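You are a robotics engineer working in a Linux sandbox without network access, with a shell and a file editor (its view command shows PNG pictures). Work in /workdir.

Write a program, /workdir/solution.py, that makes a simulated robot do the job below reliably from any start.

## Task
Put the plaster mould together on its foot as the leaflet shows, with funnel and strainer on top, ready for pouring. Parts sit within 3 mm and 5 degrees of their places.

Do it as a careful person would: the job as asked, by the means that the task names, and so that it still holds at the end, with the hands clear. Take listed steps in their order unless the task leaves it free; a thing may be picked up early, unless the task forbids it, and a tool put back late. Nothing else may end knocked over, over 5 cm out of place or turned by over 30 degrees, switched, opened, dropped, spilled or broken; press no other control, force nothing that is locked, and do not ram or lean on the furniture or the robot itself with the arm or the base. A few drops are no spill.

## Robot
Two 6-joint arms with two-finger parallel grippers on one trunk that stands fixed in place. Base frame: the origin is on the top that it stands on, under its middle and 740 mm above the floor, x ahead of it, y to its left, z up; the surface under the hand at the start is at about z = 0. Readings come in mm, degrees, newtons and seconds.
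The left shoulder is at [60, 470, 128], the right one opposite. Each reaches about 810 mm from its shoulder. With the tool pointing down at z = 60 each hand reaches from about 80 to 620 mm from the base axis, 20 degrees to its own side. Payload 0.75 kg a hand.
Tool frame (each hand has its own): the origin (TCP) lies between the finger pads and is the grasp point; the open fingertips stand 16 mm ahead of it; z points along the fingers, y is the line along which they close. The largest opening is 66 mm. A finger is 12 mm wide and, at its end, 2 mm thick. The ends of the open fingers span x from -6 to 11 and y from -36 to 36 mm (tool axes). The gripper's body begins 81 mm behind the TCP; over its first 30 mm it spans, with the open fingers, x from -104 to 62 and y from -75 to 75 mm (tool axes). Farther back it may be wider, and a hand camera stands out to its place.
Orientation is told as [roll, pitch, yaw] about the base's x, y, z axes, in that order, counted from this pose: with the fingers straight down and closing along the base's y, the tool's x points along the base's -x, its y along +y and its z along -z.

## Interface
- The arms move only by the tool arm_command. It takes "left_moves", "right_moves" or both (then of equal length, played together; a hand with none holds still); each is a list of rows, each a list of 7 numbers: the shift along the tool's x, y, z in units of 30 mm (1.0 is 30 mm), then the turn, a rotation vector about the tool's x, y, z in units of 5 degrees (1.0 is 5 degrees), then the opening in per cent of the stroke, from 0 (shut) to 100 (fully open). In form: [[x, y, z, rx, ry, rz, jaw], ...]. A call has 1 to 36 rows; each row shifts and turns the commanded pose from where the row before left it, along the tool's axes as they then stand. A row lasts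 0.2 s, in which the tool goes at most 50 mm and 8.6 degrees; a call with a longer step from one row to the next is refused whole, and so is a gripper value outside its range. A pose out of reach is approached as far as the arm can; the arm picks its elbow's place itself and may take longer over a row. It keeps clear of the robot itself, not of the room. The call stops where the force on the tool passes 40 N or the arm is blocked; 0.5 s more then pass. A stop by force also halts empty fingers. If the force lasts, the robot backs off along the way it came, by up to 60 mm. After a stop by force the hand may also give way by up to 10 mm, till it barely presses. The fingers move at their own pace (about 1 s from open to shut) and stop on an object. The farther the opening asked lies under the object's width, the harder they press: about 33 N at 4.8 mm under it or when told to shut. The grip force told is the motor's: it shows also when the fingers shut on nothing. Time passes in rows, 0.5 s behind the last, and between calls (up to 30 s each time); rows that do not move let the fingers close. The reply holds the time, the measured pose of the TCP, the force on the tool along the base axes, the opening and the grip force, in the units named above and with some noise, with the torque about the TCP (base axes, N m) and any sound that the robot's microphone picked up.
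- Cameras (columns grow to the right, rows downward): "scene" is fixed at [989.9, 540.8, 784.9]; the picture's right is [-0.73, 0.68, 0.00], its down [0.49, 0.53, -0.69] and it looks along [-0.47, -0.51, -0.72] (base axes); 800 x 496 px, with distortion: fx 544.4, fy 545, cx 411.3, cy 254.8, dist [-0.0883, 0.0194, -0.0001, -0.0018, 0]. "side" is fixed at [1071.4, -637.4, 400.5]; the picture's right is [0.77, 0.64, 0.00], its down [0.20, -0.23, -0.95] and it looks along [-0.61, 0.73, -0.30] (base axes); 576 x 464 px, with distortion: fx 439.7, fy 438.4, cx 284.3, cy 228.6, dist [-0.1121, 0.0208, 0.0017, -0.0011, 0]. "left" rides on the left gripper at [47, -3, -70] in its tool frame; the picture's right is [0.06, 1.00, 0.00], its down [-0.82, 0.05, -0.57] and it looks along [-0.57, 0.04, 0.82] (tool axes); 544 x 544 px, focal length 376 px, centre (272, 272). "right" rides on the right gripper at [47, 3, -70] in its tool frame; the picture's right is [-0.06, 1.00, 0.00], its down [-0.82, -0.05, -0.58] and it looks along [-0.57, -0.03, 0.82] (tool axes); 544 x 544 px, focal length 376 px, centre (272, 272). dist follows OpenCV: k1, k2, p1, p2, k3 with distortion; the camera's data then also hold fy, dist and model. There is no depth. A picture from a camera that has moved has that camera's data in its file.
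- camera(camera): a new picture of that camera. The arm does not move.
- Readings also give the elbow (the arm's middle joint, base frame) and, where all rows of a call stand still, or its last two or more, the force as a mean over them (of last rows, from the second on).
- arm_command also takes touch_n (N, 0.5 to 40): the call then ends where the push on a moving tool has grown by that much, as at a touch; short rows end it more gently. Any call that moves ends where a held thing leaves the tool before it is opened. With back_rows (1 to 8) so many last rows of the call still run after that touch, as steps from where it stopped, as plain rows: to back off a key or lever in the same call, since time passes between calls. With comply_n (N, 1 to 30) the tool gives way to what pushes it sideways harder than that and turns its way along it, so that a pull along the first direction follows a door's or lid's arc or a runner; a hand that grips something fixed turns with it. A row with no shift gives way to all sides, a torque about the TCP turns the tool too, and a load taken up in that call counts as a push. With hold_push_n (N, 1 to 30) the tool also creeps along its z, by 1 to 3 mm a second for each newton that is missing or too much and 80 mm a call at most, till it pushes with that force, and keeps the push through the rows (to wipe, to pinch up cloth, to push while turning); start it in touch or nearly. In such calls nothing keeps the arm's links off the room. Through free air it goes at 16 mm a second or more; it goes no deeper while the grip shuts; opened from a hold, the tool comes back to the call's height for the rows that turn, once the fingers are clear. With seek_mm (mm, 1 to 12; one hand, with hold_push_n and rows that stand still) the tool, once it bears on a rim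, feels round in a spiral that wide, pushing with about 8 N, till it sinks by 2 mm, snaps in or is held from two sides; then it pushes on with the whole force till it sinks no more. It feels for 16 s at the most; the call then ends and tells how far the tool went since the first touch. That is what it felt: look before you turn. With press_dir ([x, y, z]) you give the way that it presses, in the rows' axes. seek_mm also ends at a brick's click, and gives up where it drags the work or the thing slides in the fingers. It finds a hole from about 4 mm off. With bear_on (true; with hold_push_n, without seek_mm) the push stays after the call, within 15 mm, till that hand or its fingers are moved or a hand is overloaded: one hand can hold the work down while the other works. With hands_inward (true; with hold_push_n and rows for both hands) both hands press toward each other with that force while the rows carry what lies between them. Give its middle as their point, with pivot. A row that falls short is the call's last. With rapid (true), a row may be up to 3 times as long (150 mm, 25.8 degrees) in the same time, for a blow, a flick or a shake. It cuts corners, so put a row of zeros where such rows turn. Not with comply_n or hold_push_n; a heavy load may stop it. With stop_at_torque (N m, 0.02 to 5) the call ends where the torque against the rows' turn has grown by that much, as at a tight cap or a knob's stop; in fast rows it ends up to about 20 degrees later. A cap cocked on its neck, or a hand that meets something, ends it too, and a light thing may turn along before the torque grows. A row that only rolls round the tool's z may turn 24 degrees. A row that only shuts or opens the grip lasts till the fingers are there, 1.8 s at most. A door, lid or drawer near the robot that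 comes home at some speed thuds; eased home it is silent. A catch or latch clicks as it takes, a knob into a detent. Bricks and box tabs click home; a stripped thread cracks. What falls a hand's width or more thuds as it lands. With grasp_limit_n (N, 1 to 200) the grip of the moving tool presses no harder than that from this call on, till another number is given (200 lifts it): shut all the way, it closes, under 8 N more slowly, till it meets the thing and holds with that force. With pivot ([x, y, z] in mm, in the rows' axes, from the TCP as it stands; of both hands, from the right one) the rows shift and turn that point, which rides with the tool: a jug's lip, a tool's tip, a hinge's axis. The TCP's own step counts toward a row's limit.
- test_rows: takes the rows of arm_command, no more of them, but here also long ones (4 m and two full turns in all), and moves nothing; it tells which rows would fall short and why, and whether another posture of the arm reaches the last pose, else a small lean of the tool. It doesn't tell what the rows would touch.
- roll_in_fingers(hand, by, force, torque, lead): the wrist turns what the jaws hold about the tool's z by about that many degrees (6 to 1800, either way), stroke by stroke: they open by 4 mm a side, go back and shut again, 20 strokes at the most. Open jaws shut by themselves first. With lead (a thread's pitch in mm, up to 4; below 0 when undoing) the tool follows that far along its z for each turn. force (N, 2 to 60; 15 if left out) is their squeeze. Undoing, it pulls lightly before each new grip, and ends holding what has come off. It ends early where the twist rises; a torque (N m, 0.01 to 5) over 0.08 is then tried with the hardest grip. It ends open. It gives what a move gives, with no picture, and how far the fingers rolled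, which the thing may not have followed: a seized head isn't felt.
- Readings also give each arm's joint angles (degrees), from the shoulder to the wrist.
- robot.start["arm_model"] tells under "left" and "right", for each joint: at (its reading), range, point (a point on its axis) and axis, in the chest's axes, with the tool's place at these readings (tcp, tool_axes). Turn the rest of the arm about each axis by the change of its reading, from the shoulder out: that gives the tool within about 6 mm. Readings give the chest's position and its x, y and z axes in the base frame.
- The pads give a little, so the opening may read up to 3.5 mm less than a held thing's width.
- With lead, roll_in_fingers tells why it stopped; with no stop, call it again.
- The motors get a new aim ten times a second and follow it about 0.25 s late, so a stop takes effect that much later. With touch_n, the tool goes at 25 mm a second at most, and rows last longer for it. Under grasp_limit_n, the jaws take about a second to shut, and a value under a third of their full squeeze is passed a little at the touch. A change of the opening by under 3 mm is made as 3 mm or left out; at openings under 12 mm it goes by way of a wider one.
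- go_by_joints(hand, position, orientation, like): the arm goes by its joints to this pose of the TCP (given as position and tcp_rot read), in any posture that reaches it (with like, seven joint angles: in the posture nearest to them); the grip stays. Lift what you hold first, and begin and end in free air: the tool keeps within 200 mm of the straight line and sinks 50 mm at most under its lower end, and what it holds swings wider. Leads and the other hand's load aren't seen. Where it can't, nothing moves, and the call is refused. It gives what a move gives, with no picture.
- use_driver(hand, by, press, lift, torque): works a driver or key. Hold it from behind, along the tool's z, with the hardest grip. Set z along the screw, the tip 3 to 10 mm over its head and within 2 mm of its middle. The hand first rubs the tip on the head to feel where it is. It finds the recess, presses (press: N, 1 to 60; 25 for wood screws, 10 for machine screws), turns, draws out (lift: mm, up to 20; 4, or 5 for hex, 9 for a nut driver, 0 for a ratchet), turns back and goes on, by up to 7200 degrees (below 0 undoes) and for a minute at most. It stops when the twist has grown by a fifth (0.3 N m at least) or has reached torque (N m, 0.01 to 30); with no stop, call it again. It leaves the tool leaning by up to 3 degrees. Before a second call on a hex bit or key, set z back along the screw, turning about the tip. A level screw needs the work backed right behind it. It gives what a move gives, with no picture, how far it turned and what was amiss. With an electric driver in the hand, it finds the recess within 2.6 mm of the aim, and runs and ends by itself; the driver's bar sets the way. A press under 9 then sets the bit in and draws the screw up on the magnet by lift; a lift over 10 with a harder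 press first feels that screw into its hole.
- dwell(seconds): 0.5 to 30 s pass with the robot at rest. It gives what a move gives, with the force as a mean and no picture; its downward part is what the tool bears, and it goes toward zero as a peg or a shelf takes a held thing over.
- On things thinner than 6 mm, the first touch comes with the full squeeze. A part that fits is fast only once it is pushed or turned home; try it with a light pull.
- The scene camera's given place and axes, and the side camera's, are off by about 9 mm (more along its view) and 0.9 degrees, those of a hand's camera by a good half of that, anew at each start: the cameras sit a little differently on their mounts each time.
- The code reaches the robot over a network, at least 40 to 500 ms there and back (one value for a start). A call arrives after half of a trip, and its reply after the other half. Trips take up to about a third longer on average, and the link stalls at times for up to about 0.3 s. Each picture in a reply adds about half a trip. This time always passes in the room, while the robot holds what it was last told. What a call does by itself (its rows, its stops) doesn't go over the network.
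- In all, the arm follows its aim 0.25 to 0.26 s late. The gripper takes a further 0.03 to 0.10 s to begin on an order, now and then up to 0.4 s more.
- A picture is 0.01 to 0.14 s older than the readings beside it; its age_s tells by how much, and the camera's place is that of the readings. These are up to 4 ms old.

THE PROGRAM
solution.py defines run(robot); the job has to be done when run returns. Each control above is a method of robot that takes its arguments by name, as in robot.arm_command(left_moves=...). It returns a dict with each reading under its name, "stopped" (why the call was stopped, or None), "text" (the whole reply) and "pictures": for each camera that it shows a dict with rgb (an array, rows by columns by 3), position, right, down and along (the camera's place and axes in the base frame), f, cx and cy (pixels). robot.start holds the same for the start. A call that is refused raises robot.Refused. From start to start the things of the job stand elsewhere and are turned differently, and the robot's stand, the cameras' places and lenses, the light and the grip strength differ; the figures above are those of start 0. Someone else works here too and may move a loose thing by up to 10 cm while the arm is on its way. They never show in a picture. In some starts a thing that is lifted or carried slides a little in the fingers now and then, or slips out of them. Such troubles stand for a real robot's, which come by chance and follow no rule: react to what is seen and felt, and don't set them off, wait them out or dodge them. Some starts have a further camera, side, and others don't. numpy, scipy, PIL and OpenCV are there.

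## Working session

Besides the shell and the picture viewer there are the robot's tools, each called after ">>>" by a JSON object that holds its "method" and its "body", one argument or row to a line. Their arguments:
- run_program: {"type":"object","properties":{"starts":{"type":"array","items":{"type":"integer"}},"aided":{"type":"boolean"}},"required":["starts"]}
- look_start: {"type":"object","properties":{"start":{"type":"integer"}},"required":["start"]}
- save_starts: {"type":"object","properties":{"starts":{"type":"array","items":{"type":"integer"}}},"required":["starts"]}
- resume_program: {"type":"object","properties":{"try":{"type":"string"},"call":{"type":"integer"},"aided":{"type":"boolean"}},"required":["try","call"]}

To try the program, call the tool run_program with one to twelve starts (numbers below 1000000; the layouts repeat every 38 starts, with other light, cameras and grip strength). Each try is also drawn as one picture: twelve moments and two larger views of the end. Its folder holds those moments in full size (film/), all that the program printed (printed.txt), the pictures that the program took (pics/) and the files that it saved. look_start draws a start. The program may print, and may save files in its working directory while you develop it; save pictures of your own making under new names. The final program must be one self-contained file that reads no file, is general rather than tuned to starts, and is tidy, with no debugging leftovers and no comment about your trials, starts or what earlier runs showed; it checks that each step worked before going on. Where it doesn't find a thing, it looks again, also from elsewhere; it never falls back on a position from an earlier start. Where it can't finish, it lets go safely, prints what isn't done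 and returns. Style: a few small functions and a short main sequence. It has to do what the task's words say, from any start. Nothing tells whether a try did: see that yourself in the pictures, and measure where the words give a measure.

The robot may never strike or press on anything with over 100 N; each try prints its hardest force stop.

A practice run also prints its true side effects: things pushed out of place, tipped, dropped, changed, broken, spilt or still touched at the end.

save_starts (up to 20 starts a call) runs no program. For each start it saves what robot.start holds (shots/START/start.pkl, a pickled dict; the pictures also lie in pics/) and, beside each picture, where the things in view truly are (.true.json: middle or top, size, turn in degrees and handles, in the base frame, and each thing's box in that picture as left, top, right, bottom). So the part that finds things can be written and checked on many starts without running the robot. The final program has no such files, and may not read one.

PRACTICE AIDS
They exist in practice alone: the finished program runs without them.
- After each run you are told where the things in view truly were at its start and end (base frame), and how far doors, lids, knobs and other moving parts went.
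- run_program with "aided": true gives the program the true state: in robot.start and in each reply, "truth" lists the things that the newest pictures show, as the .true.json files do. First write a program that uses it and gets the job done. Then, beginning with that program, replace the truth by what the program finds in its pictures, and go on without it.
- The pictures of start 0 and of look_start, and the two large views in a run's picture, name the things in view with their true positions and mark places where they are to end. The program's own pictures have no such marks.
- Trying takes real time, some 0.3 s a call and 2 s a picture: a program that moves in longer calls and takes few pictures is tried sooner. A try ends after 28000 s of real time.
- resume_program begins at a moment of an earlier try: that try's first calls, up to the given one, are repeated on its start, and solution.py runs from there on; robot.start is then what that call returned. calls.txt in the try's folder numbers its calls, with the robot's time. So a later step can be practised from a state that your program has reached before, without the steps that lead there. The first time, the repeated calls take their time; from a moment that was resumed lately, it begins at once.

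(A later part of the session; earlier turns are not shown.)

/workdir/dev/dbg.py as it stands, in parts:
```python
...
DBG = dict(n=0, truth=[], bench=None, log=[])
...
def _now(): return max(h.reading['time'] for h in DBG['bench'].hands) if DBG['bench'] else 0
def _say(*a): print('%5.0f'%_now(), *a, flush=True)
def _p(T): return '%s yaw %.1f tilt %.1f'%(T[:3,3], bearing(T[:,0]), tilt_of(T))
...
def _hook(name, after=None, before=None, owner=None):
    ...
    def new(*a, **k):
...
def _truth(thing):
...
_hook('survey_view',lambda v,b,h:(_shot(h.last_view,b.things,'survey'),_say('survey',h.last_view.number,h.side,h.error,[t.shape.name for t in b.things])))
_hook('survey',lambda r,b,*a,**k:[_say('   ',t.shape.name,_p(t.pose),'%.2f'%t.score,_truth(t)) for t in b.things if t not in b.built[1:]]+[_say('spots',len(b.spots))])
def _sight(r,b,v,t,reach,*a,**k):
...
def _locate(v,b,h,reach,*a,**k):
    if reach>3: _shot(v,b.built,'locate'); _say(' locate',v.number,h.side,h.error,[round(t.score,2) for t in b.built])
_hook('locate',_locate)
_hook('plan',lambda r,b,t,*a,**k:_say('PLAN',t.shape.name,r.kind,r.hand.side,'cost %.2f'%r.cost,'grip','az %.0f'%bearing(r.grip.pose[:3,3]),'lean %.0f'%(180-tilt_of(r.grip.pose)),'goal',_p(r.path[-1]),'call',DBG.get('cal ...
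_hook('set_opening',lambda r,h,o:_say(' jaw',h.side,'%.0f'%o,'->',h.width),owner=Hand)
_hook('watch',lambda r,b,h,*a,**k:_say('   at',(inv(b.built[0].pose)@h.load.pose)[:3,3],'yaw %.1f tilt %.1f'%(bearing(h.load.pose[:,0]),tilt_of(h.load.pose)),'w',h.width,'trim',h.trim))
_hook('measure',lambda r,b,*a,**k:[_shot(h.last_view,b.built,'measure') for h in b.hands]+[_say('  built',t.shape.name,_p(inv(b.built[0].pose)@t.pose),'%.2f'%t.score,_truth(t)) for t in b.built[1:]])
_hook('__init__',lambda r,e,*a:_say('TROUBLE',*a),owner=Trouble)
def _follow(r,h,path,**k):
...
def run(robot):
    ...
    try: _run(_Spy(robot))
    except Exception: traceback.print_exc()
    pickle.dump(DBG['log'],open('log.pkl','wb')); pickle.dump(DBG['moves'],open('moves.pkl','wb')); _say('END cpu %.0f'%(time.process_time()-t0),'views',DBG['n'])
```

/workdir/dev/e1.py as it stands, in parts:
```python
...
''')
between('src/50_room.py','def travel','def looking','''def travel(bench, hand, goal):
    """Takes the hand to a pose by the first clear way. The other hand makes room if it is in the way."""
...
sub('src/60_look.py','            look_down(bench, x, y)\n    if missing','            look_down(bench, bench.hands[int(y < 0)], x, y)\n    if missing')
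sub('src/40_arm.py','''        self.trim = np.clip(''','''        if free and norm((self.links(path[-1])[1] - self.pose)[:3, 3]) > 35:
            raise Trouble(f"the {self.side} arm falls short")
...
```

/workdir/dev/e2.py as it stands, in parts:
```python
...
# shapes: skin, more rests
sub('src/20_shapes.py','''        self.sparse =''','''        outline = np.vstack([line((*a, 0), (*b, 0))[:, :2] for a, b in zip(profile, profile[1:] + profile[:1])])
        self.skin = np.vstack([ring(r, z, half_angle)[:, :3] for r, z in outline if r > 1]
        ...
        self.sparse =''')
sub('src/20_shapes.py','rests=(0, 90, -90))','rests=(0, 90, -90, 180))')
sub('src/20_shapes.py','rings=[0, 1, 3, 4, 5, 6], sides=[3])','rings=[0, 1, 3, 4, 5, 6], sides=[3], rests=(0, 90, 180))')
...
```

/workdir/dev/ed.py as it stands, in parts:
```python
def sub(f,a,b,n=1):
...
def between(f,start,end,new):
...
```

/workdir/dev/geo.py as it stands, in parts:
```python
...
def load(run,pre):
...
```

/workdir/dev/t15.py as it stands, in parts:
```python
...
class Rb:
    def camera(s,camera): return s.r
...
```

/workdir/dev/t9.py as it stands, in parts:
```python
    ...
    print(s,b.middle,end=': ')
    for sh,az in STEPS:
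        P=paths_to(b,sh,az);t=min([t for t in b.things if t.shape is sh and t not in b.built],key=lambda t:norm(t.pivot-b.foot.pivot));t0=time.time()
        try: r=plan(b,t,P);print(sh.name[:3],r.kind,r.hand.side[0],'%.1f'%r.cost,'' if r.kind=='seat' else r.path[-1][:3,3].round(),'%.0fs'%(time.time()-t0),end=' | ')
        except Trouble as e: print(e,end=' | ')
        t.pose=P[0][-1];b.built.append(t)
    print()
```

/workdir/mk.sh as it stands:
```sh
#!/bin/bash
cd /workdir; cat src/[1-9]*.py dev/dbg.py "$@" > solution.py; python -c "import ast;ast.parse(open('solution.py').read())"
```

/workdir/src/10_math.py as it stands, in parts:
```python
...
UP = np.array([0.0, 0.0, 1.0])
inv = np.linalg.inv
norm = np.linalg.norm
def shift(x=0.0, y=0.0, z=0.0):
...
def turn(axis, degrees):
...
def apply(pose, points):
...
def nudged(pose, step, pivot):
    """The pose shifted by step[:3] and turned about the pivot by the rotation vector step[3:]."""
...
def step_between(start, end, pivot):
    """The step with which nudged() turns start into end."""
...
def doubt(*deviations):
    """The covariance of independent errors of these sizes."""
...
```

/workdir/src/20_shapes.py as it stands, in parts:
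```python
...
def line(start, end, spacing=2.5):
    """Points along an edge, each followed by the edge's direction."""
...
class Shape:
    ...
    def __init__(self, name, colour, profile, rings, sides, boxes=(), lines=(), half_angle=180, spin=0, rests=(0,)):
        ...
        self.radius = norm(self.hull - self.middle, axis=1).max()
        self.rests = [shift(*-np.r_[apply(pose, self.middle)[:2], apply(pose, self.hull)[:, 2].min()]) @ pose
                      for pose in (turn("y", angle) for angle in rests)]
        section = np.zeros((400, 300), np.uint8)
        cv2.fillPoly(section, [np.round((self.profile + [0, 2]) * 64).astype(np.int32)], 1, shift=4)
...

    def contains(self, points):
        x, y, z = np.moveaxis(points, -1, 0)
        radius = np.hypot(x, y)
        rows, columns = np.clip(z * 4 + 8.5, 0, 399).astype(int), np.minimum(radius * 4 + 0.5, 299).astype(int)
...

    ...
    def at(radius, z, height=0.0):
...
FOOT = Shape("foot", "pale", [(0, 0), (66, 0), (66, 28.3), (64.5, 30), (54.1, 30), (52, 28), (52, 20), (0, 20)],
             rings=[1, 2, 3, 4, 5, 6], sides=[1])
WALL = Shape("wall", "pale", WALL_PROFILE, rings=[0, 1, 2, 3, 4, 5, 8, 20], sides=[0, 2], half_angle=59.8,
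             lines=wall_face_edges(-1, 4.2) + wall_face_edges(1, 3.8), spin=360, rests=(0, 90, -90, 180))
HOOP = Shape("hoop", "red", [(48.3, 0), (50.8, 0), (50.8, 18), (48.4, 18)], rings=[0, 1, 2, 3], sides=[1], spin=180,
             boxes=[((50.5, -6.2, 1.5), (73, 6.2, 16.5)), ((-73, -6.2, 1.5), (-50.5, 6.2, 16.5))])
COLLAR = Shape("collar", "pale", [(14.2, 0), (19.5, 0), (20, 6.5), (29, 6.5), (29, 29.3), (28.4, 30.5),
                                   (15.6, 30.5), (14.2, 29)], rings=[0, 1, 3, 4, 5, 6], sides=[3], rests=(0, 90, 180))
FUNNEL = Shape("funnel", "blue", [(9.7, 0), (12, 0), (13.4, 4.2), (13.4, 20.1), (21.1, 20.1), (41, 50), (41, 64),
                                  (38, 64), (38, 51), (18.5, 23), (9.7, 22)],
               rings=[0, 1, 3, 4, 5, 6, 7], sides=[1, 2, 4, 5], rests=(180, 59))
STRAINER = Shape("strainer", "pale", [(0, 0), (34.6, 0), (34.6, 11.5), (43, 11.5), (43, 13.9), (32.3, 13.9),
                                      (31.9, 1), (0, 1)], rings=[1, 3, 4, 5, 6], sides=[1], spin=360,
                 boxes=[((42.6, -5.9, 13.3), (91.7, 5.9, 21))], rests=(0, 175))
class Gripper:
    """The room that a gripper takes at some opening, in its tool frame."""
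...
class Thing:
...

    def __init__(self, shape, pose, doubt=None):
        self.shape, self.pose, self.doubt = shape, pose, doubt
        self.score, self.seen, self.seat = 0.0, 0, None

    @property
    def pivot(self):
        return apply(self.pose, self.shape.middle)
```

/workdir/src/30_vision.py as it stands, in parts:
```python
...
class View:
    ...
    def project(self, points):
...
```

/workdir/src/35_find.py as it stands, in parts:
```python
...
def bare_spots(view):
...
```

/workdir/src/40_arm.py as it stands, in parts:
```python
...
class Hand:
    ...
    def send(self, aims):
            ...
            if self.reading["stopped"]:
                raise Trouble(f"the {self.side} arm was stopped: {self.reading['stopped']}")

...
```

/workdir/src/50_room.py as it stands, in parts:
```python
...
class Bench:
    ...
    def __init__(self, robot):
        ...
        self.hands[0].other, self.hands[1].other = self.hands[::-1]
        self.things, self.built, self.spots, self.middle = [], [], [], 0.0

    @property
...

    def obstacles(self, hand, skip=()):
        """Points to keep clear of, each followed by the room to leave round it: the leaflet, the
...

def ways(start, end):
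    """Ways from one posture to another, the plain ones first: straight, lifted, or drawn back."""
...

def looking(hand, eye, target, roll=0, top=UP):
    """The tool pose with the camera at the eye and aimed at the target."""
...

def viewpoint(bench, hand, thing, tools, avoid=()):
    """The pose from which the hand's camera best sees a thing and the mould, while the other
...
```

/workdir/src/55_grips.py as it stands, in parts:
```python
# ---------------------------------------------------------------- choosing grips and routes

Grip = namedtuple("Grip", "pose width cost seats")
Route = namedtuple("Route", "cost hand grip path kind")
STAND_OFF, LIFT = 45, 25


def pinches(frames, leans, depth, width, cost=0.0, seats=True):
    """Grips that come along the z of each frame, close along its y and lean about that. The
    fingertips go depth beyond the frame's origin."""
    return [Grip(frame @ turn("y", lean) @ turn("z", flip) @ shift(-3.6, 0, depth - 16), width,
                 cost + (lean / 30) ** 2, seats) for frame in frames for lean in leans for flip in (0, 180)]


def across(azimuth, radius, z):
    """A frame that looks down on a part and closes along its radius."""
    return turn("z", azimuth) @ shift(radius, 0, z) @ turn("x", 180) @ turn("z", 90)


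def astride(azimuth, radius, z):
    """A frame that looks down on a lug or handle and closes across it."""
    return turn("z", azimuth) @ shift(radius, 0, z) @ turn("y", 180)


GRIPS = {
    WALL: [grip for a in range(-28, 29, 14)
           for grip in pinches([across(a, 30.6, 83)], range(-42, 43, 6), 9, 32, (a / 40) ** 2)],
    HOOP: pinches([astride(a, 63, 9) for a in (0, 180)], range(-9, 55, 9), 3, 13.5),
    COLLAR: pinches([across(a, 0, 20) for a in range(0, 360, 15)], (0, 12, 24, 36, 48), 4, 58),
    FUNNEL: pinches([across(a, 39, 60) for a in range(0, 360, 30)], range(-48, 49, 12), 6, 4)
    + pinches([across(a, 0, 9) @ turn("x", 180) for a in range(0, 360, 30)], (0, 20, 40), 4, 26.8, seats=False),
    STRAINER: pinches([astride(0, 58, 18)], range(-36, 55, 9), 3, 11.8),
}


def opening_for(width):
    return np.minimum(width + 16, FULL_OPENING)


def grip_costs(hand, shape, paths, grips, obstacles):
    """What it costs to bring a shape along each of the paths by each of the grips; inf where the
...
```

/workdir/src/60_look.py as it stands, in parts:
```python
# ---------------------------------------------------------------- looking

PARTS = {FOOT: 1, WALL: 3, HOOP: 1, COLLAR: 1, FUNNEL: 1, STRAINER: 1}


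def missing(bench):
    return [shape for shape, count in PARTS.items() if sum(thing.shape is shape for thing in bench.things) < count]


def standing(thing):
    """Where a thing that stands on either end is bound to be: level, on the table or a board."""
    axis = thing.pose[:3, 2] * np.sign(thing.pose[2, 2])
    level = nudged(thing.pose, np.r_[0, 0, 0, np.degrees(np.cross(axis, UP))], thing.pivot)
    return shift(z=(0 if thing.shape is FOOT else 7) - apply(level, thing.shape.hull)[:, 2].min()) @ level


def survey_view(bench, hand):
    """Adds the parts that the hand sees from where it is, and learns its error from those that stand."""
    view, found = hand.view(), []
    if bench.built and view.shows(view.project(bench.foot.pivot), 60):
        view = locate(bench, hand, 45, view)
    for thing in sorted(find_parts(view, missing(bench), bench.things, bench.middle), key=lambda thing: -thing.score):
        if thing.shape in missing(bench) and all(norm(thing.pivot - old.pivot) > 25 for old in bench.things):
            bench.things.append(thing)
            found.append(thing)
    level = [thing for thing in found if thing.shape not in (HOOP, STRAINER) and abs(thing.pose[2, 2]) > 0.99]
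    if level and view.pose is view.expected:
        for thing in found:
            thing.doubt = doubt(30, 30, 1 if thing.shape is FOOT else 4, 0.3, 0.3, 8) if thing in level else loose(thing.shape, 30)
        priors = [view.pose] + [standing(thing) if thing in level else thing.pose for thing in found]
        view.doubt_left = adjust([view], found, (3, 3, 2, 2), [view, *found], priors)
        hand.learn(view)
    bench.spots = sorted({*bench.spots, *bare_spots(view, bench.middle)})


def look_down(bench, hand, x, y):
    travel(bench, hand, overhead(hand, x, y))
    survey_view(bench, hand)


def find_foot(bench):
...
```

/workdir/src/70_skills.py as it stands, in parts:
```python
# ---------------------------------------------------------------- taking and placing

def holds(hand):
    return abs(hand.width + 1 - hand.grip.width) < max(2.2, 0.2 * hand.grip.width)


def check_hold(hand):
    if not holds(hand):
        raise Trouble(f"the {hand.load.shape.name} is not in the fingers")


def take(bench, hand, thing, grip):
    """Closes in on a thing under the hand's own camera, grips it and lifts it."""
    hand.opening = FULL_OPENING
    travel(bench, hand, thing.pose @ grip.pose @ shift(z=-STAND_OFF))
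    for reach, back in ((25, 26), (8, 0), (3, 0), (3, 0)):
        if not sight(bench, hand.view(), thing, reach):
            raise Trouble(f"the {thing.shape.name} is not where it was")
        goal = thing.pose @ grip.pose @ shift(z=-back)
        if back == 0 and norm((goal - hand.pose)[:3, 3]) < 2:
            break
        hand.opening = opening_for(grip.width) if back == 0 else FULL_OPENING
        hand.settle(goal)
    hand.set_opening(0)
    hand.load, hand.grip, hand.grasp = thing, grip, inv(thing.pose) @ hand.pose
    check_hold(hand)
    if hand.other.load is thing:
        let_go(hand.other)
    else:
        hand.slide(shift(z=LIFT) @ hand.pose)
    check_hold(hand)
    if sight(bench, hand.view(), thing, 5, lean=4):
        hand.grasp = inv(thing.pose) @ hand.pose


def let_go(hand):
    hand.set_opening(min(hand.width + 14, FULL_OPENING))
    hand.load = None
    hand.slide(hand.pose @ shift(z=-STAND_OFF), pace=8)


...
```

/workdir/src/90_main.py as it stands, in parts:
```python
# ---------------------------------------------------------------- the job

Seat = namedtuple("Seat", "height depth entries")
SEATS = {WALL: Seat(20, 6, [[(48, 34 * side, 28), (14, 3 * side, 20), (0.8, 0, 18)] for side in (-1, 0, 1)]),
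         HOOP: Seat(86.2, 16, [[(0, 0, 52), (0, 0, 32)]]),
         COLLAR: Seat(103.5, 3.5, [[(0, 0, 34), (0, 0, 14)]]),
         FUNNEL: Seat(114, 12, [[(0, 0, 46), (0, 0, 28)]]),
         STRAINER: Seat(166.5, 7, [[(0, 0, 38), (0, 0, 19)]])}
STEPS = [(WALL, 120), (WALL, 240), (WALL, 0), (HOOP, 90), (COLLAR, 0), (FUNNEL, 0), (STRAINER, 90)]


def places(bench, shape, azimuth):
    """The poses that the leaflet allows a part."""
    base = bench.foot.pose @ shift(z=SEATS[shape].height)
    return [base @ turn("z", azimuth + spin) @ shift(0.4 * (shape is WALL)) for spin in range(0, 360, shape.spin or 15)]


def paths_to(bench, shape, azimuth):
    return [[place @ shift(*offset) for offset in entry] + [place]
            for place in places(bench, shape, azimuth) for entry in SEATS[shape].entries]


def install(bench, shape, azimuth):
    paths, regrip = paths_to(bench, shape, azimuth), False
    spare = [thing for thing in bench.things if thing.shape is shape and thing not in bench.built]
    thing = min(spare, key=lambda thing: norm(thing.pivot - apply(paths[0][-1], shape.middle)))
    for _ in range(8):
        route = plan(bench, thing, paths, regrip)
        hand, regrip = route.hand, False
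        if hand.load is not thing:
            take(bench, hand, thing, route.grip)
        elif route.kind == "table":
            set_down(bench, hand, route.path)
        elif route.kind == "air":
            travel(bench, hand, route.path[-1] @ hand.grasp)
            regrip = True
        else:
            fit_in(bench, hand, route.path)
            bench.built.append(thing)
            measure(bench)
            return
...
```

View /workdir/v/b.png

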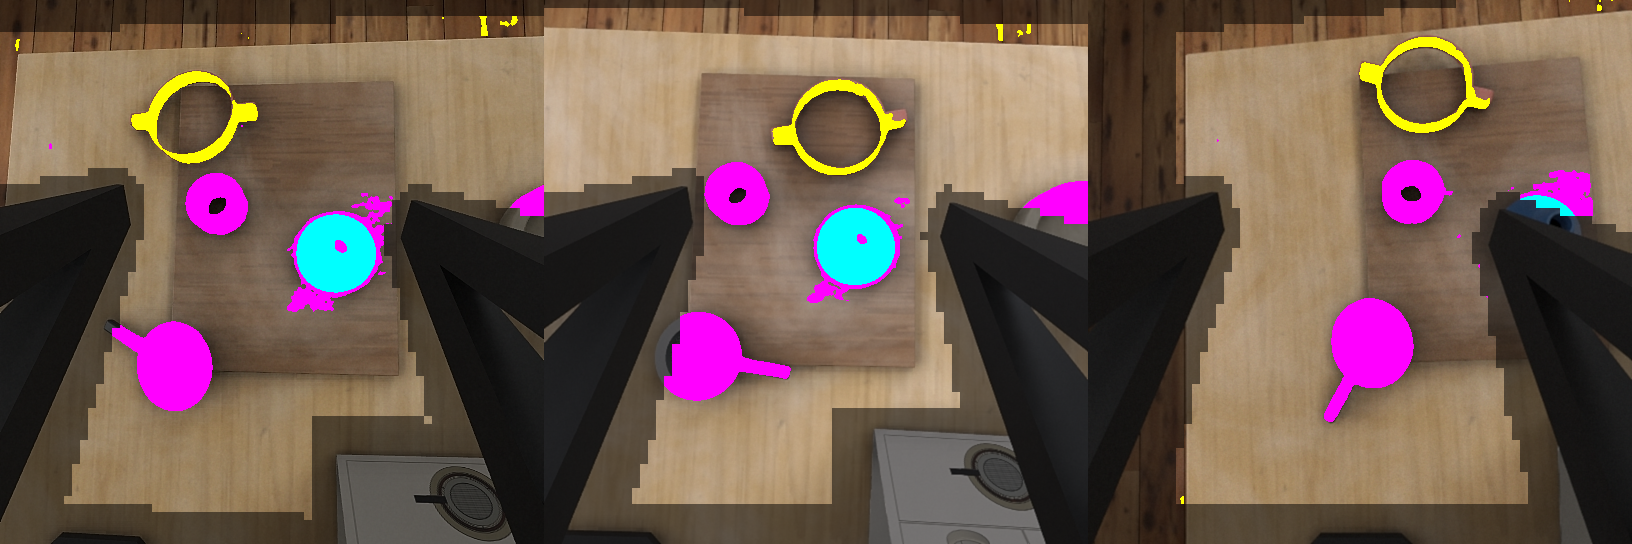

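```bash
cd /workdir/dev; cat > e4.py <<'EOF'
from ed import *
sub('src/20_shapes.py','rests=(0, 90, -90, 180))','rests=(0, 90, -90))')
sub('src/20_shapes.py','''        self.rests = [shift(*-np.r_[apply(pose, self.middle)[:2], apply(pose, self.hull)[:, 2].min()]) @ pose
                      for pose in (turn("y", angle) for angle in rests)]
''','''        self.rests = [self.grounded(turn("y", angle)) for angle in rests]
''')
sub('src/20_shapes.py','''    def contains(self, points):
        x, y, z = np.moveaxis(points, -1, 0)
        radius''','''    def grounded(self, pose):
        """The pose shifted so that the part touches the table, with its middle over the origin."""
        return shift(*-np.r_[apply(pose, self.middle)[:2], apply(pose, self.hull)[:, 2].min()]) @ pose

    def contains(self, points):
        x, y, z = np.moveaxis(points, -1, 0)
        radius''')
sub('src/20_shapes.py','self.score, self.seen, self.seat = 0.0, 0, None','self.score, self.seen, self.step = 0.0, 0, None')

# room
sub('src/50_room.py','''        self.things, self.built, self.spots, self.middle = [], [], [], 0.0
''','''        self.things, self.built, self.spots, self.middle, self.lost = [], [], [], 0.0, None
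        self.setbacks, self.chance = 0, np.random.default_rng(0)
''')
sub('src/50_room.py','''    def obstacles(''','''    @property
    def loose(self):
        return [thing for thing in self.things if thing not in self.built + [hand.load for hand in self.hands]]

    def forget(self, thing):
        """Drops a part that is no longer where it was thought to be, unless a hand has it."""
        if thing in self.loose:
            self.things.remove(thing)
            self.lost = thing.pivot

    def whims(self, count):
        """Small random costs, which grow with the setbacks, so that what failed is done another way."""
        return self.chance.random(count) * min(1.5, 0.4 * self.setbacks)

    def obstacles(''')
between('src/50_room.py','def ways','def looking','''def ways(start, end, chance):
    """Ways from one posture to another, the plain ones first: straight, lifted, or roundabout."""
    lifts = [rise * np.array([0, -1 - fold, 2 * fold, 0, -fold, 0]) for rise in (4, 8, 13, 19, 27) for fold in (0, 0.8)]
    yield [start, end]
    for up in lifts:
        yield from ([start, start + up, end + up, end], [start, start + up, end], [start, end + up, end])
    for k in range(120):
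        up = lifts[k % len(lifts)]
        yield [start, start + up, (start + end) / 2 + 1.5 * up + chance.normal(0, [18, 14, 14, 20, 20, 20]), end + up, end]


def travel(bench, hand, *goals):
    """Takes the hand to the first of the goals that a clear way leads to. The other hand makes
    room if it is in the way."""
    other = hand.other
    for last_chance in (bool(other.load) or np.allclose(goals[0], home(hand)), True):
        obstacles = bench.obstacles(hand)
        for end in hand.joints(np.array(goals)):
            if last_chance or clearance(hand, end[None], hand.width, arm_points(other, other.pose))[0] > 10:
                for corners in ways(hand.posture, end, bench.chance):
                    if joint_margin(np.array(corners[1:])).min() > -5 and way_clearance(hand, corners, obstacles) >= 0:
                        return hand.swing(corners[1:])
        if last_chance:
            raise Trouble(f"no clear way for the {hand.side} arm")
        travel(bench, other, home(other))


''')
between('src/50_room.py','def viewpoint',None,'''def viewpoints(bench, hand, thing, tools):
    """The poses from which the hand's camera best sees a thing and the mould, while the other
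    hand is at any of the tool poses."""
    centre = (thing.pivot + [*bench.foot.pivot[:2], thing.pivot[2] / 2]) / 2
    eyes = [apply(shift(*centre) @ turn("z", azimuth) @ turn("y", -rise), (distance, 0, 0))
            for azimuth in range(0, 360, 15) for rise, distance in ((22, 215), (35, 215), (48, 230), (30, 270))]
    poses = np.array([[looking(hand, eye, centre, roll) for roll in range(0, 360, 45)] for eye in eyes])
    joints = hand.joints(poses)
    obstacles = np.vstack([bench.obstacles(hand), roomy(apply(thing.pose, thing.shape.sparse), 25)]
                          + [arm_points(hand.other, tool) for tool in tools])
    ease = np.minimum(joint_margin(joints), 15) - 0.03 * abs(joints - hand.posture)[..., 3:].sum(-1)
    reachable = joint_margin(joints) > 3
    reachable[reachable] = clearance(hand, joints[reachable], FULL_OPENING, obstacles) > 20
    ease[~reachable] = -np.inf
    view, options = copy.copy(hand.last_view), []
    for row in np.flatnonzero(reachable.any(1)):
        pose = poses[row, ease[row].argmax()]
        view.pose = pose @ hand.mount
        view.blockers = [Thing(Gripper(FULL_OPENING, 2), inv(hand.mount)), Thing(Gripper(35, 3), inv(view.pose) @ tools[0])]
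        seen = [len(visible_edges(view, t, [thing, *bench.built], every=4)) for t in (thing, bench.foot)]
        merit = seen[0] * seen[1] ** 0.3 * (60 + ease[row].max()) / norm(eyes[row] - centre)
        options.append((merit / (1 + bench.whims(1)[0]), pose))
    if not options:
        raise Trouble(f"the {hand.side} hand has nowhere to look from")
    return [pose for _, pose in sorted(options, key=lambda option: -option[0])[:8]]


''')
open('/workdir/src/55_grips.py','w').write('''# ---------------------------------------------------------------- choosing grips and routes

Grip = namedtuple("Grip", "pose held width opening lead_in cost seats")
Route = namedtuple("Route", "cost hand grip path kind")
STAND_OFF, LIFT, DETOUR_COST, DEAD_END_COST = 45, 25, 1.5, 20


def pinches(frames, leans, depth, width, cost=0.0, seats=True):
    """Grips that come along the z of each frame, close along its y and lean about that. The
    fingertips go depth beyond the frame's origin."""
    poses = [(frame @ turn("y", lean) @ turn("z", flip) @ shift(-3.6, 0, depth - 16), lean)
             for frame in frames for lean in leans for flip in (0, 180)]
    return [Grip(pose, pose, width, min(width + 16, FULL_OPENING), pose @ shift(z=-26), cost + (lean / 30) ** 2, seats)
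            for pose, lean in poses]


def across(azimuth, radius, z):
    """A frame that looks down on a part and closes along its radius."""
    return turn("z", azimuth) @ shift(radius, 0, z) @ turn("x", 180) @ turn("z", 90)


def astride(azimuth, radius, z):
    """A frame that looks down on a lug or handle and closes across it."""
    return turn("z", azimuth) @ shift(radius, 0, z) @ turn("y", 180)


def edge_grips(side, roll):
    """Grips for a wall on its back: they come down steeply on one edge, and it rolls into line."""
    frame = across(36 * side, 31.6, 80)
    grips = pinches([frame], side * np.array([48, 60, 72]), 3, 31, roll / 10, seats=False)
    steeper = nudged(np.eye(4), np.array([0, 0, 0, 0, 0, roll * side]), frame[:3, 3])
    return [grip._replace(pose=steeper @ grip.pose, lead_in=steeper @ grip.lead_in, opening=56) for grip in grips]


def scoop_grips(end, cost):
    """Grips for a wall on its face: one fingertip slides along the table and under an end of it,
    which tips up into line. The end's frame lies at that fingertip, with z out of the wall."""
    grips = pinches([end @ turn("y", 31) @ across(0, FULL_OPENING / 2, 0)], [0], 0, 31, cost, seats=False)
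    held = pinches([end @ across(0, 21, 0)], [0], 0, 31)
    return [grip._replace(held=level.pose, lead_in=shift(*(18 * end[:3, 2] + (3, 0, 0))) @ grip.pose, opening=FULL_OPENING)
            for grip, level in zip(grips, held)]


FLIP = turn("x", 180)
GRIPS = {
    WALL: sum([pinches([across(a, 30.6, 83)], range(-42, 43, 6), 9, 32, (a / 40) ** 2) for a in range(-28, 29, 14)]
              + [edge_grips(side, roll) for side in (-1, 1) for roll in (15, 28)]
              + [scoop_grips(shift(11.4, 0, 75.5), 5), scoop_grips(shift(11.7, 0, 9) @ FLIP, 8)], []),
    HOOP: pinches([astride(a, 63, 9) for a in (0, 180)], range(-9, 55, 9), 3, 13.5),
    COLLAR: pinches([across(a, 0, 20) for a in range(0, 360, 15)], (0, 12, 24, 36, 48), 4, 58)
    + pinches([across(a, 0, 17) @ FLIP for a in range(0, 360, 15)], (0, 24, 48, 70, 90), 4, 58, seats=False),
    FUNNEL: pinches([across(a, 39, 60) for a in range(0, 360, 30)], range(-48, 49, 12), 6, 4)
    + pinches([across(a, 0, 9) @ FLIP for a in range(0, 360, 30)], (0, 20, 40, 60, 80), 4, 26.8, seats=False),
    STRAINER: pinches([astride(0, 58, 18)], range(-36, 55, 9), 3, 11.8)
    + pinches([astride(0, 82, 17) @ FLIP], range(-45, 46, 15), 2, 11.8, seats=False),
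}


def grip_costs(hand, shape, paths, grips, obstacles):
    """What it costs to bring a shape along each of the paths by each of the grips; inf where the
    hand cannot get to a path's end, stand off from there, or reach its beginning."""
    grasps, openings = np.array([grip.pose for grip in grips]), np.array([grip.opening for grip in grips])
    firsts, poses = (np.array([path[end] for path in paths])[:, None] for end in (0, -1))
    tools = poses @ grasps
    joints = hand.joints(np.array([tools, tools @ shift(z=-STAND_OFF), firsts @ grasps]))
    margin = joint_margin(joints).min(0)
    floors = (poses[..., 2, :3] @ shape.hull.T).min(-1) + poses[..., 2, 3]
    tips = tools[..., 2, :] @ (3.6, 0, 16, 1) - 5 * abs(tools[..., 2, 0]) - (openings / 2 + 2) * abs(tools[..., 2, 1])
    costs = np.where((margin > 0) & (tips > floors - 1), np.maximum(0, 1 - margin / 12), np.inf)
    rows, columns = np.nonzero(np.isfinite(costs))
    bare = copy.copy(hand)
    bare.load = None
    for first in range(0, len(rows), 100):
        row, column = rows[first:first + 100], columns[first:first + 100]
        gap = np.minimum(*(clearance(bare, stage[row, column], openings[column], obstacles) for stage in joints[:2]))
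        costs[row, column] += np.where(gap > 4, np.maximum(0, 1 - gap / 20), np.inf)
    return costs


def cheapest(hand, shape, paths, grips, costs, obstacles):
    """For each path, the cheapest of the grips with their costs that also serves for it, and that cost."""
    usable = np.flatnonzero(np.isfinite(costs))
    if not len(usable):
        return [None] * len(paths), np.full(len(paths), np.inf)
    held = [grips[k]._replace(pose=grips[k].held) for k in usable]
    totals = grip_costs(hand, shape, paths, held, obstacles) + costs[usable]
    return [grips[k] for k in usable[totals.argmin(1)]], totals.min(1)


def from_above(pose):
    return [shift(z=LIFT) @ pose, pose]


def stages(bench, thing, kind):
    """The places at which a thing may change grips, the nearest to the mould first, and the ways it
    may be turned there: level in the air, at rest on the bare table, or put aside just as it is."""
    if kind == "air":
        places = [(x, bench.middle + y, z) for x in (400, 470) for y in (-170, -90, 0, 90, 170) for z in (160, 230)]
        turns = [turn("z", yaw) @ turn("y", 90) @ turn("z", spin) for yaw in (-110, -70, 70, 110) for spin in (0, 90, 180, 270)]
    else:
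        places, rest = [(*spot, 0) for spot in bench.spots], thing.pose if kind == "aside" else thing.shape.rests[0]
        turns = [turn("z", yaw) @ thing.shape.grounded(rest) for yaw in range(0, 360, 15)]
    others, chosen = bench.obstacles(None, [thing])[:, :3], []
    room = norm(apply(turns[0], thing.shape.hull)[:, :2], axis=1).max() + 16
    for place in sorted(places, key=lambda place: norm(place - bench.foot.pivot) + 0.3 * norm(place - thing.pivot)):
        gap = norm((others - place)[:, :2], axis=1)[others[:, 2] > place[2] - 70].min(initial=999)
        if gap > room and all(norm(np.subtract(place, old)) > 35 for old in chosen):
            chosen.append(place)
    return chosen[:20], turns


def detours(bench, thing, kind, starts, finishes):
    """The routes to a change of grips. starts and finishes tell, for each hand, what each grip
    costs before and after that."""
    shape, (places, turns), obstacles = thing.shape, stages(bench, thing, kind), bench.obstacles(None, [thing])
    for rank, place in enumerate(places):
        paths = [from_above(shift(*place) @ pose) for pose in turns]
        after = {hand: cheapest(hand, shape, paths, GRIPS[shape], finishes[hand], obstacles)[1] for hand in bench.hands}
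        for hand, grips, costs in starts:
            chosen, totals = cheapest(hand, shape, paths, grips, costs, obstacles)
            totals += after[hand.other] if kind == "air" else np.minimum(np.minimum(*after.values()), DEAD_END_COST)
            totals += DETOUR_COST + rank / 30 + bench.whims(1)
            yield Route(totals.min(), hand, chosen[totals.argmin()], paths[totals.argmin()], kind)


def plan(bench, thing, paths, kinds=("seat", "table", "air"), handing_over=False):
    """The cheapest route for a thing: by one of the paths into its seat, or to a change of grips."""
    shape, grips, beside = thing.shape, GRIPS[thing.shape], bench.obstacles(None, [thing, *bench.built])
    own = np.array([grip.cost for grip in grips]) + bench.whims(len(grips))
    holders, routes = [hand for hand in bench.hands if hand.load is thing], [Route(np.inf, None, None, None, None)]
    if holders and not handing_over:
        starts = [(hand, [hand.grip._replace(held=hand.grasp)], np.zeros(1)) for hand in holders]
    else:
        near_mould = norm((thing.pivot - bench.foot.pivot)[:2]) < 50
        around = {hand: bench.obstacles(hand if holders else None, [thing] + bench.built * bool(near_mould)) for hand in bench.hands}
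        starts = [(hand, grips, own + grip_costs(hand, shape, [from_above(thing.pose)], grips, around[hand])[0])
                  for hand in bench.hands if not hand.load]
    for kind in kinds:
        if kind == "seat":
            for hand, choice, costs in starts:
                chosen, totals = cheapest(hand, shape, paths, choice, np.where([g.seats for g in choice], costs, np.inf), beside)
                routes.append(Route(totals.min(), hand, chosen[totals.argmin()], paths[totals.argmin()], kind))
        else:
            finishes = {hand: np.where([grip.seats for grip in grips], own + grip_costs(hand, shape, paths, grips, beside).min(0), np.inf)
                        for hand in bench.hands}
            routes += detours(bench, thing, kind, starts, finishes)
        best = min(routes, key=lambda route: route.cost)
        if best.cost < (3 + bench.setbacks / 2 if kind == "seat" and not holders else DEAD_END_COST):
            break
    return best


''')
open('/workdir/src/60_look.py','w').write('''# ---------------------------------------------------------------- looking

PARTS = {FOOT: 1, WALL: 3, HOOP: 1, COLLAR: 1, FUNNEL: 1, STRAINER: 1}


class MouldAstray(Trouble):
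    """The mould does not show where it should."""


def lacking(things):
    return [shape for shape, count in PARTS.items() if sum(thing.shape is shape for thing in things) < count]


def standing(thing):
    """Where a thing that stands on either end is bound to be: level, on the table or a board."""
    axis = thing.pose[:3, 2] * np.sign(thing.pose[2, 2])
    level = nudged(thing.pose, np.r_[0, 0, 0, np.degrees(np.cross(axis, UP))], thing.pivot)
    return shift(z=(0 if thing.shape is FOOT else 7) - apply(level, thing.shape.hull)[:, 2].min()) @ level


def level_by(hand, view, found):
    """Learns the hand's error from those of the things found that stand upright."""
    level = [thing for thing in found if thing.shape not in (HOOP, STRAINER) and abs(thing.pose[2, 2]) > 0.99]
    if level:
        for thing in found:
            thing.doubt = doubt(30, 30, 1 if thing.shape is FOOT else 4, 0.3, 0.3, 8) if thing in level else loose(thing.shape, 30)
        priors = [view.pose] + [standing(thing) if thing in level else thing.pose for thing in found]
        view.doubt_left = adjust([view], found, (3, 3, 2, 2), [view, *found], priors)
        hand.learn(view)


def survey_view(bench, hand):
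    """Finds anew all loose parts that the hand has in plain view."""
    view = hand.view()
    placed = bench.built and view.shows(view.project(bench.foot.pivot), 60) and locate(bench, hand, 45, view)
    mark_colours(view, bench.middle)
    known = [thing for thing in bench.things if thing not in bench.loose]
    found = find_parts(view, lacking(known), known)
    if not placed:
        level_by(hand, view, found)
    bench.things = known + [old for old in bench.loose if not in_plain_view(view, old)
                            and all(norm(old.pivot - new.pivot) > 30 for new in found)]
    for thing in sorted(found, key=lambda thing: thing.score):
        if thing.shape not in lacking(bench.things):
            alike = [old for old in bench.loose if old.shape is thing.shape]
            bench.things.remove(min(alike, key=lambda old: norm(old.pivot - thing.pivot) + 1000 * (old in found)))
        bench.things.append(thing)
    bench.spots = sorted({*bench.spots, *bare_spots(view)})


def look_down(bench, hand, x, y):
    hand.opening = FULL_OPENING
    travel(bench, hand, *(overhead(hand, x + dx, y + dy) for dx, dy in ((0, 0), (-40, 0), (0, 50), (0, -50))))
    survey_view(bench, hand)


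def find_foot(bench):
    """Finds the foot, by which both hands take their bearings from then on."""
    for x, y in [(x, y) for x in (400, 330, 480) for y in (-20, 60, -120, 160)]:
        hand = bench.hands[y < 0]
        look_down(bench, hand, x, y)
        bench.things = [thing for thing in bench.things if thing.shape is FOOT]
        if bench.things:
            bench.built = list(bench.things)
            bench.foot.pose, bench.middle = shift(*bench.foot.pose[:2, 3]), bench.foot.pose[1, 3]
            locate(bench, hand, 12)
            look_down(bench, hand.other, 400, bench.middle + 0.1 * hand.other.shoulder[1])
            return
    raise Trouble("the foot is not to be found")


def find_mould(bench):
    """Looks for the mould from above, in case it has been moved."""
    hand = min(bench.hands, key=lambda hand: (bool(hand.load), norm(hand.shoulder - bench.foot.pivot)))
    x, y = bench.foot.pivot[:2]
    travel(bench, hand, *(overhead(hand, x - 70, y + share * hand.shoulder[1]) for share in (0.05, 0.15, 0.3)))
    view = hand.view()
    view.doubt = doubt(60, 60, 4, 0.3, 0.3, 0.3)
    if track(view, bench.built, view, 115, bench.things) < 0.4:
        raise MouldAstray("the mould is not to be found")
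    for thing in bench.built:
        thing.pose = shift(*(view.expected - view.pose)[:2, 3]) @ thing.pose


def survey(bench, wanted):
    """Looks down from place after place, the nearest to a lost part first, while parts are missing.
    Only for the wanted shape does it search the whole table."""
    stations = [(400, bench.middle + y) for y in (290, -290, 420, -420, 150, -150)]
    if bench.lost is not None:
        stations = [bench.lost[:2] + offset for offset in ((-50, 0), (30, 0), (-110, 0), (-30, 110), (-30, -110))] + stations
    stations += [(x, y) for x in (330, 480) for y in (-500, -360, -220, -80, 80, 220, 360, 500)]
    for count, (x, y) in enumerate(stations):
        at_hand = any(thing.shape is wanted for thing in bench.loose)
        if not lacking(bench.things) or at_hand and count >= 4:
            bench.lost = None
            return
        look_down(bench, bench.hands[int(y < 0)], x, y)
    raise Trouble(f"no {wanted.name} is to be found")


def sight(bench, view, thing, reach, lean=None):
    """Finds a thing anew in a view, up to reach mm from where it is thought to be."""
    before = thing.pose
    thing.doubt = loose(thing.shape, reach) if lean is None else doubt(reach, reach, reach, lean, lean, lean)
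    if track(view, [thing], thing, reach, bench.things) < 0.45:
        thing.pose = before
        return False
    return True


def locate(bench, hand, reach, view=None):
    """A view from the hand, placed by the mould in it."""
    view = view or hand.view()
    if track(view, bench.built, view, reach, bench.things) < 0.35:
        raise MouldAstray("the mould is not where it was")
    hand.learn(view)
    return view


def see_hold(bench, hand, view, reach, lean=4):
    """Corrects how the load sits in the hand by a view of it. Tells whether it was seen."""
    seen = sight(bench, view, hand.load, reach, lean) or sight(bench, view, hand.load, 30, 10)
    hand.grasp = inv(hand.load.pose) @ hand.pose
    return seen


def watch(bench, hand, reach):
    """Lets the other hand see where the hand's load truly is."""
    if not see_hold(bench, hand, locate(bench, hand.other, 3), reach, 3):
        raise Trouble(f"the {hand.load.shape.name} is not seen in the hand")


''')
open('/workdir/src/70_skills.py','w').write('''# ---------------------------------------------------------------- taking and placing

def holds(hand):
    return hand.width > 0.5 * hand.grip.width


def check_hold(hand):
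    if not holds(hand):
        raise Trouble(f"the {hand.load.shape.name} is not in the fingers")


def close_in(bench, hand, thing, grip):
    """Brings the open fingers round a thing, under the hand's own camera."""
    hand.opening = FULL_OPENING
    travel(bench, hand, thing.pose @ grip.pose @ shift(z=-STAND_OFF))
    for reach, stage in ((25, grip.lead_in), (8, grip.pose), (3, grip.pose), (3, grip.pose)):
        if not sight(bench, hand.view(), thing, reach):
            bench.forget(thing)
            raise Trouble(f"the {thing.shape.name} is not where it was")
        if norm((thing.pose @ grip.pose - hand.pose)[:3, 3]) < 2:
            break
        hand.opening = grip.opening if stage is grip.pose else FULL_OPENING
        hand.settle(thing.pose @ stage)


def take(bench, hand, thing, grip):
    """Grips a thing and lifts it, or takes it over from the other hand."""
    close_in(bench, hand, thing, grip)
    grasp = inv(thing.pose) @ hand.pose @ inv(grip.pose) @ grip.held
    hand.set_opening(0)
    hand.load, hand.grip, hand.grasp = thing, grip, grasp
    check_hold(hand)
    if hand.other.load is thing:
        let_go(hand.other)
    else:
        hand.slide(shift(z=LIFT if grip.held is grip.pose else 3 * LIFT) @ hand.pose)
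    check_hold(hand)
    see_hold(bench, hand, hand.view(), *((5, 4) if grip.held is grip.pose else (15, 12)))


def let_go(hand):
    hand.set_opening(min(hand.width + 14, FULL_OPENING))
    hand.load = None
    hand.slide(hand.pose @ shift(z=-STAND_OFF), pace=8)


def set_down(bench, hand, path):
    """Stands the load on the table, lowering it till the arm no longer follows."""
    travel(bench, hand, path[0] @ hand.grasp)
    check_hold(hand)
    see_hold(bench, hand, hand.view(), 8)
    hand.settle(shift(z=11) @ path[-1] @ hand.grasp, 2)
    for height in range(3, -22, -4):
        tool = shift(z=height) @ path[-1] @ hand.grasp
        hand.slide(tool, pace=3, free=False)
        if hand.pose[2, 3] > tool[2, 3] + 5:
            break
    let_go(hand)


def miss(thing, goal):
    """How far a part is from the goal, in the goal's axes: mm at its middle, then degrees."""
    step = step_between(np.eye(4), inv(goal) @ thing.pose, thing.shape.middle)
    if not thing.shape.spin:
        step[3:] = np.degrees(np.cross(UP, (inv(goal) @ thing.pose)[:3, 2]))
    return step


def steer(bench, hand, goal, within):
    """Brings the load to a pose in free air, under the other hand's camera."""
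    for attempt in range(7):
        hand.settle(goal @ hand.grasp)
        check_hold(hand)
        watch(bench, hand, 6)
        if norm(miss(hand.load, goal) * [1, 1, 0.3, 0.7, 0.7, 0.6]) < within + 0.15 * attempt:
            return
    raise Trouble(f"the {hand.load.shape.name} cannot be brought over its seat")


def lower_in(bench, hand, seat, depth):
    """Lowers the load into its seat, which holds it once it is within depth of the bottom."""
    push = 1.0
    for _ in range(3):
        hand.slide(shift(z=-push) @ seat @ hand.grasp, pace=3, free=False)
        check_hold(hand)
        watch(bench, hand, 6)
        off = miss(hand.load, seat)
        if norm(off[:2]) > 4 or norm(off[3:]) > 6:
            break
        if off[2] < 2.5:
            return
        push += min(off[2], 5)
    if off[2] > depth or norm(off[:2]) > 4 or norm(off[3:]) > 6:
        raise Trouble(f"the {hand.load.shape.name} does not go into its seat")


def fit_in(bench, hand, path, depth):
    """Brings the load along the path into its seat while the other hand watches, and lets go."""
    thing, seat = hand.load, path[-1]
    tools = [pose @ hand.grasp for pose in (path[-2], path[0], seat)] + [seat @ hand.grasp @ shift(z=-STAND_OFF)]
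    hand.other.opening = FULL_OPENING
    travel(bench, hand.other, *viewpoints(bench, hand.other, Thing(thing.shape, path[-2]), tools))
    locate(bench, hand.other, 25)
    if norm(miss(thing, seat)[:2]) < 10 and norm(miss(thing, seat)[3:]) < 25:
        path = [thing.pose, *path[-2:]]
    else:
        travel(bench, hand, path[0] @ hand.grasp)
    check_hold(hand)
    watch(bench, hand, 20)
    for pose in path[1:-1]:
        steer(bench, hand, pose, 1.4 if pose is path[-2] else 2.6)
    lower_in(bench, hand, seat, depth)
    let_go(hand)
    thing.pose = shift(z=seat[2, 3] - thing.pose[2, 3]) @ thing.pose


def back_off(bench, hand):
    """Frees a hand from where trouble left it. A load is lifted, or forgotten if it is gone."""
    hand.set_opening(hand.opening)
    if hand.load and not holds(hand):
        thing, hand.load = hand.load, None
        bench.forget(thing)
    if hand.load:
        if hand.pose[2, 3] < 240:
            hand.slide(shift(z=LIFT) @ hand.pose, free=False)
        see_hold(bench, hand, hand.view(), 10)
    elif hand.opening < FULL_OPENING or clearance(hand, hand.posture[None], hand.width, bench.obstacles(hand))[0] < 12:
        let_go(hand)
        hand.opening = FULL_OPENING


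''')
open('/workdir/src/90_main.py','w').write('''# ---------------------------------------------------------------- the job

Step = namedtuple("Step", "shape azimuth height depth entries")
SIDEWAYS = [[(48, 34 * side, 28), (14, 3 * side, 20), (0.8, 0, 18)] for side in (-1, 0, 1)]
STEPS = [Step(WALL, 120, 20, 6, SIDEWAYS),
         Step(WALL, 240, 20, 6, SIDEWAYS),
         Step(WALL, 0, 20, 6, SIDEWAYS),
         Step(HOOP, 90, 86.2, 16, [[(0, 0, 52), (0, 0, 32)]]),
         Step(COLLAR, 0, 103.5, 3.5, [[(0, 0, 34), (0, 0, 14)]]),
         Step(FUNNEL, 0, 114, 12, [[(0, 0, 46), (0, 0, 28)]]),
         Step(STRAINER, 90, 166.5, 7, [[(0, 0, 38), (0, 0, 19)]])]
MOST_TROUBLES = 30


def steps_left(bench):
    return [step for step in STEPS if all(thing.step is not step for thing in bench.built)]


def places(bench, step):
    """The poses that the leaflet allows the part of a step."""
    return [bench.foot.pose @ shift(z=step.height) @ turn("z", step.azimuth + spin)
            for spin in range(0, 360, step.shape.spin or 15)]


def place_of(bench, thing):
    return min(places(bench, thing.step), key=lambda place: norm(place - thing.pose))


def paths_to(bench, step):
    """The ways into the seat of a step. A wall follows the walls already there, with a little room."""
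    turns = [miss(thing, place_of(bench, thing))[5] for thing in bench.built if thing.shape is step.shape]
    give = turn("z", np.clip(sum(turns) / max(len(turns), 1), -2, 2)) @ shift(0.4 * (step.shape is WALL))
    return [[place @ give @ shift(*offset) for offset in [*entry, (0, 0, 0)]]
            for place in places(bench, step) for entry in step.entries]


def first_route(bench, step, paths):
    """The part to use for a step, and its route."""
    held = [hand.load for hand in bench.hands if hand.load]
    if not held:
        survey(bench, step.shape)
    spare = held or [thing for thing in bench.loose if thing.shape is step.shape]
    for thing in sorted(spare, key=lambda thing: norm(thing.pivot - apply(paths[0][-1], step.shape.middle))):
        route = plan(bench, thing, paths)
        if route.hand:
            return thing, route
    for thing in spare:
        bench.forget(thing)
    raise Trouble(f"no grip takes the {step.shape.name} to its place")


def install(bench, step):
    """Takes a part, changes grips as often as its route asks, and puts it into its seat."""
    paths = paths_to(bench, step)
    thing, route = first_route(bench, step, paths)
    for _ in range(10):
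        hand, handing_over = route.hand, False
        if not hand:
            break
        if hand.load is not thing:
            take(bench, hand, thing, route.grip)
        elif route.kind == "table":
            set_down(bench, hand, route.path)
        elif route.kind == "air":
            travel(bench, hand, route.path[-1] @ hand.grasp)
            check_hold(hand)
            handing_over = True
        else:
            fit_in(bench, hand, route.path, step.depth)
            thing.step = step
            bench.built.append(thing)
            return
        route = plan(bench, thing, paths, handing_over=handing_over)
    raise Trouble(f"no grip takes the {step.shape.name} to its place")


def misplaced(bench):
    """The built parts that are out of their places, by a view from each hand."""
    views, parts = [locate(bench, hand, 8) for hand in bench.hands], bench.built[1:]
    for thing in parts:
        thing.doubt = doubt(2, 2, 2, 2, 2, 2)
    priors = [view.pose for view in views] + [place_of(bench, thing) for thing in parts]
    adjust(views, bench.built, (9, 7, 5, 4, 3, 2, 2), views + parts, priors, others=bench.things)
    offs = [miss(thing, place_of(bench, thing)) for thing in parts]
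    return [thing for thing, off in zip(parts, offs)
            if thing.seen > 60 and (thing.score < 0.42 or norm(off[:3]) > 2.6 or norm(off[3:]) > 4)]


def inspect(bench):
    """Checks the mould, looking again from elsewhere in case of doubt. A part that is out of its
    place counts as loose again, unless others hold it."""
    doubtful = misplaced(bench)
    for hand in bench.hands if doubtful else ():
        hand.opening = FULL_OPENING
        travel(bench, hand, *viewpoints(bench, hand, doubtful[-1], [hand.other.pose]))
    wrong = misplaced(bench) if doubtful else []
    free = [thing for thing in wrong if thing.shape in (bench.built[-1].shape, HOOP)]
    for thing in free:
        bench.built.remove(thing)
        if not any(sight(bench, hand.last_view, thing, 20, 10) for hand in bench.hands):
            bench.forget(thing)
    if free:
        raise Trouble(f"the {free[0].shape.name} is not in its place")
    return wrong


def put_aside(bench):
    for hand in bench.hands:
        if hand.load:
            route = plan(bench, hand.load, paths_to(bench, steps_left(bench)[0]), ("table", "aside"))
            if route.hand:
                set_down(bench, hand, route.path)


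def recover(bench, trouble):
    bench.setbacks += 1
    for hand in bench.hands:
        back_off(bench, hand)
    if isinstance(trouble, MouldAstray):
        find_mould(bench)
    if bench.setbacks % 4 == 0:
        put_aside(bench)


def assemble(bench):
    """Does the steps that are left. Gives the parts that are out of place and cannot be got at."""
    if not bench.built:
        find_foot(bench)
    wrong = inspect(bench) if not steps_left(bench) else []
    while steps_left(bench):
        install(bench, steps_left(bench)[0])
        wrong, bench.setbacks = inspect(bench), 0
    return wrong


def withdraw(bench):
    """Puts down what is still held and takes both hands clear."""
    for action in [put_aside] + [lambda bench, hand=hand: travel(bench, hand, home(hand)) for hand in 2 * bench.hands]:
        try:
            action(bench)
        except (Trouble, bench.robot.Refused) as trouble:
            print("Trouble:", trouble)


def run(robot):
    bench, trouble, wrong = Bench(robot), None, []
    for _ in range(MOST_TROUBLES):
        try:
            if trouble:
                recover(bench, trouble)
            wrong = assemble(bench)
            break
        except (Trouble, robot.Refused) as error:
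            print("Trouble:", trouble := error)
    withdraw(bench)
    undone = [step.shape.name for step in steps_left(bench)] + [thing.shape.name for thing in wrong]
    print("Not in place: " + ", ".join(undone) if undone else "The mould is ready for pouring.")
''')
# debug hooks
sub('dev/dbg.py',"def _say(*a): print('%5.0f'%_now(), *a, flush=True)","_F=open('dbg.txt','w')\ndef _say(*a): print('%5.0f'%_now(), *a, file=_F, flush=True)")
sub('dev/dbg.py',"_hook('survey',lambda r,b,*a,**k:[_say('   ',t.shape.name,_p(t.pose),'%.2f'%t.score,_truth(t)) for t in b.things if t not in b.built[1:]]+[_say('spots',len(b.spots))])",
"_hook('survey',lambda r,b,*a,**k:DBG['n']>DBG['n0'] and [_say('   ',t.shape.name,_p(t.pose),'%.2f'%t.score,_truth(t)) for t in b.things if t not in b.built[1:]],lambda *a,**k:DBG.update(n0=DBG['n']))")
sub('dev/dbg.py',"lambda r,b,t,*a,**k:_say('PLAN'","lambda r,b,t,*a,**k:_say('PLAN none',t.shape.name,_p(t.pose)) if not r.hand else _say('PLAN'")
sub('dev/dbg.py',"_hook('measure',","_hook('misplaced',")
sub('dev/dbg.py',"'%.2f'%t.score,_truth(t)) for t in b.built[1:]])","'%.2f'%t.score,t.seen,_truth(t),'WRONG'*(t in r)) for t in b.built[1:]])")
sub('dev/dbg.py',"_say('TROUBLE',*a)","_say('TROUBLE',*a,'call',DBG.get('calls'))")
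sub('dev/dbg.py',"    except Exception: traceback.print_exc()","    except Exception: _say(traceback.format_exc()); print(traceback.format_exc()[-400:])")
sub('dev/dbg.py',"    if reach>3: _shot","    if reach>8: _shot")
sub('src/40_arm.py','''raise Trouble(f"the {self.side} arm was stopped: {self.reading['stopped']}")''','''raise Trouble(self.reading["stopped"].split(";")[0])''')
sub('dev/t9.py','for sh,az in STEPS:','for st in STEPS:\n        sh=st.shape')
sub('dev/t9.py','paths_to(b,sh,az)','paths_to(b,st)')
sub('dev/t9.py','t.pose=P[0][-1];','t.pose=P[0][-1];t.step=st;')
EOF
python e4.py; cd ..; ./mk.sh; cd dev; python t9.py 0 1 3
```

```text
0 40.0: wal table r 2.3 [351. -68.   0.] 1s | wal seat r 2.2  0s | wal seat r 1.9  0s | hoo seat l 0.1  0s | col seat l 0.6  0s | fun air l 3.0 [400. 210. 160.] 8s | str seat l 0.7  0s | 
1 90.0: wal table r 1.8 [330.  20.   0.] 5s | wal table r 1.8 [390. -20.   0.] 4s | wal table r 2.1 [370. -20.   0.] 3s | hoo seat l 0.0  0s | col seat l 0.2  0s | fun air l 4.2 [470.  90. 230.] 10s | str seat l 0.1  0s | 
3 -58.0: wal seat r 0.3  0s | wal seat r 0.2  0s | wal table r 2.3 [ 370. -160.    0.] 4s | hoo seat l 1.7  0s | col seat l 1.5  0s | fun air l 2.2 [400. 112. 160.] 6s | str seat l 2.2  0s | 
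```

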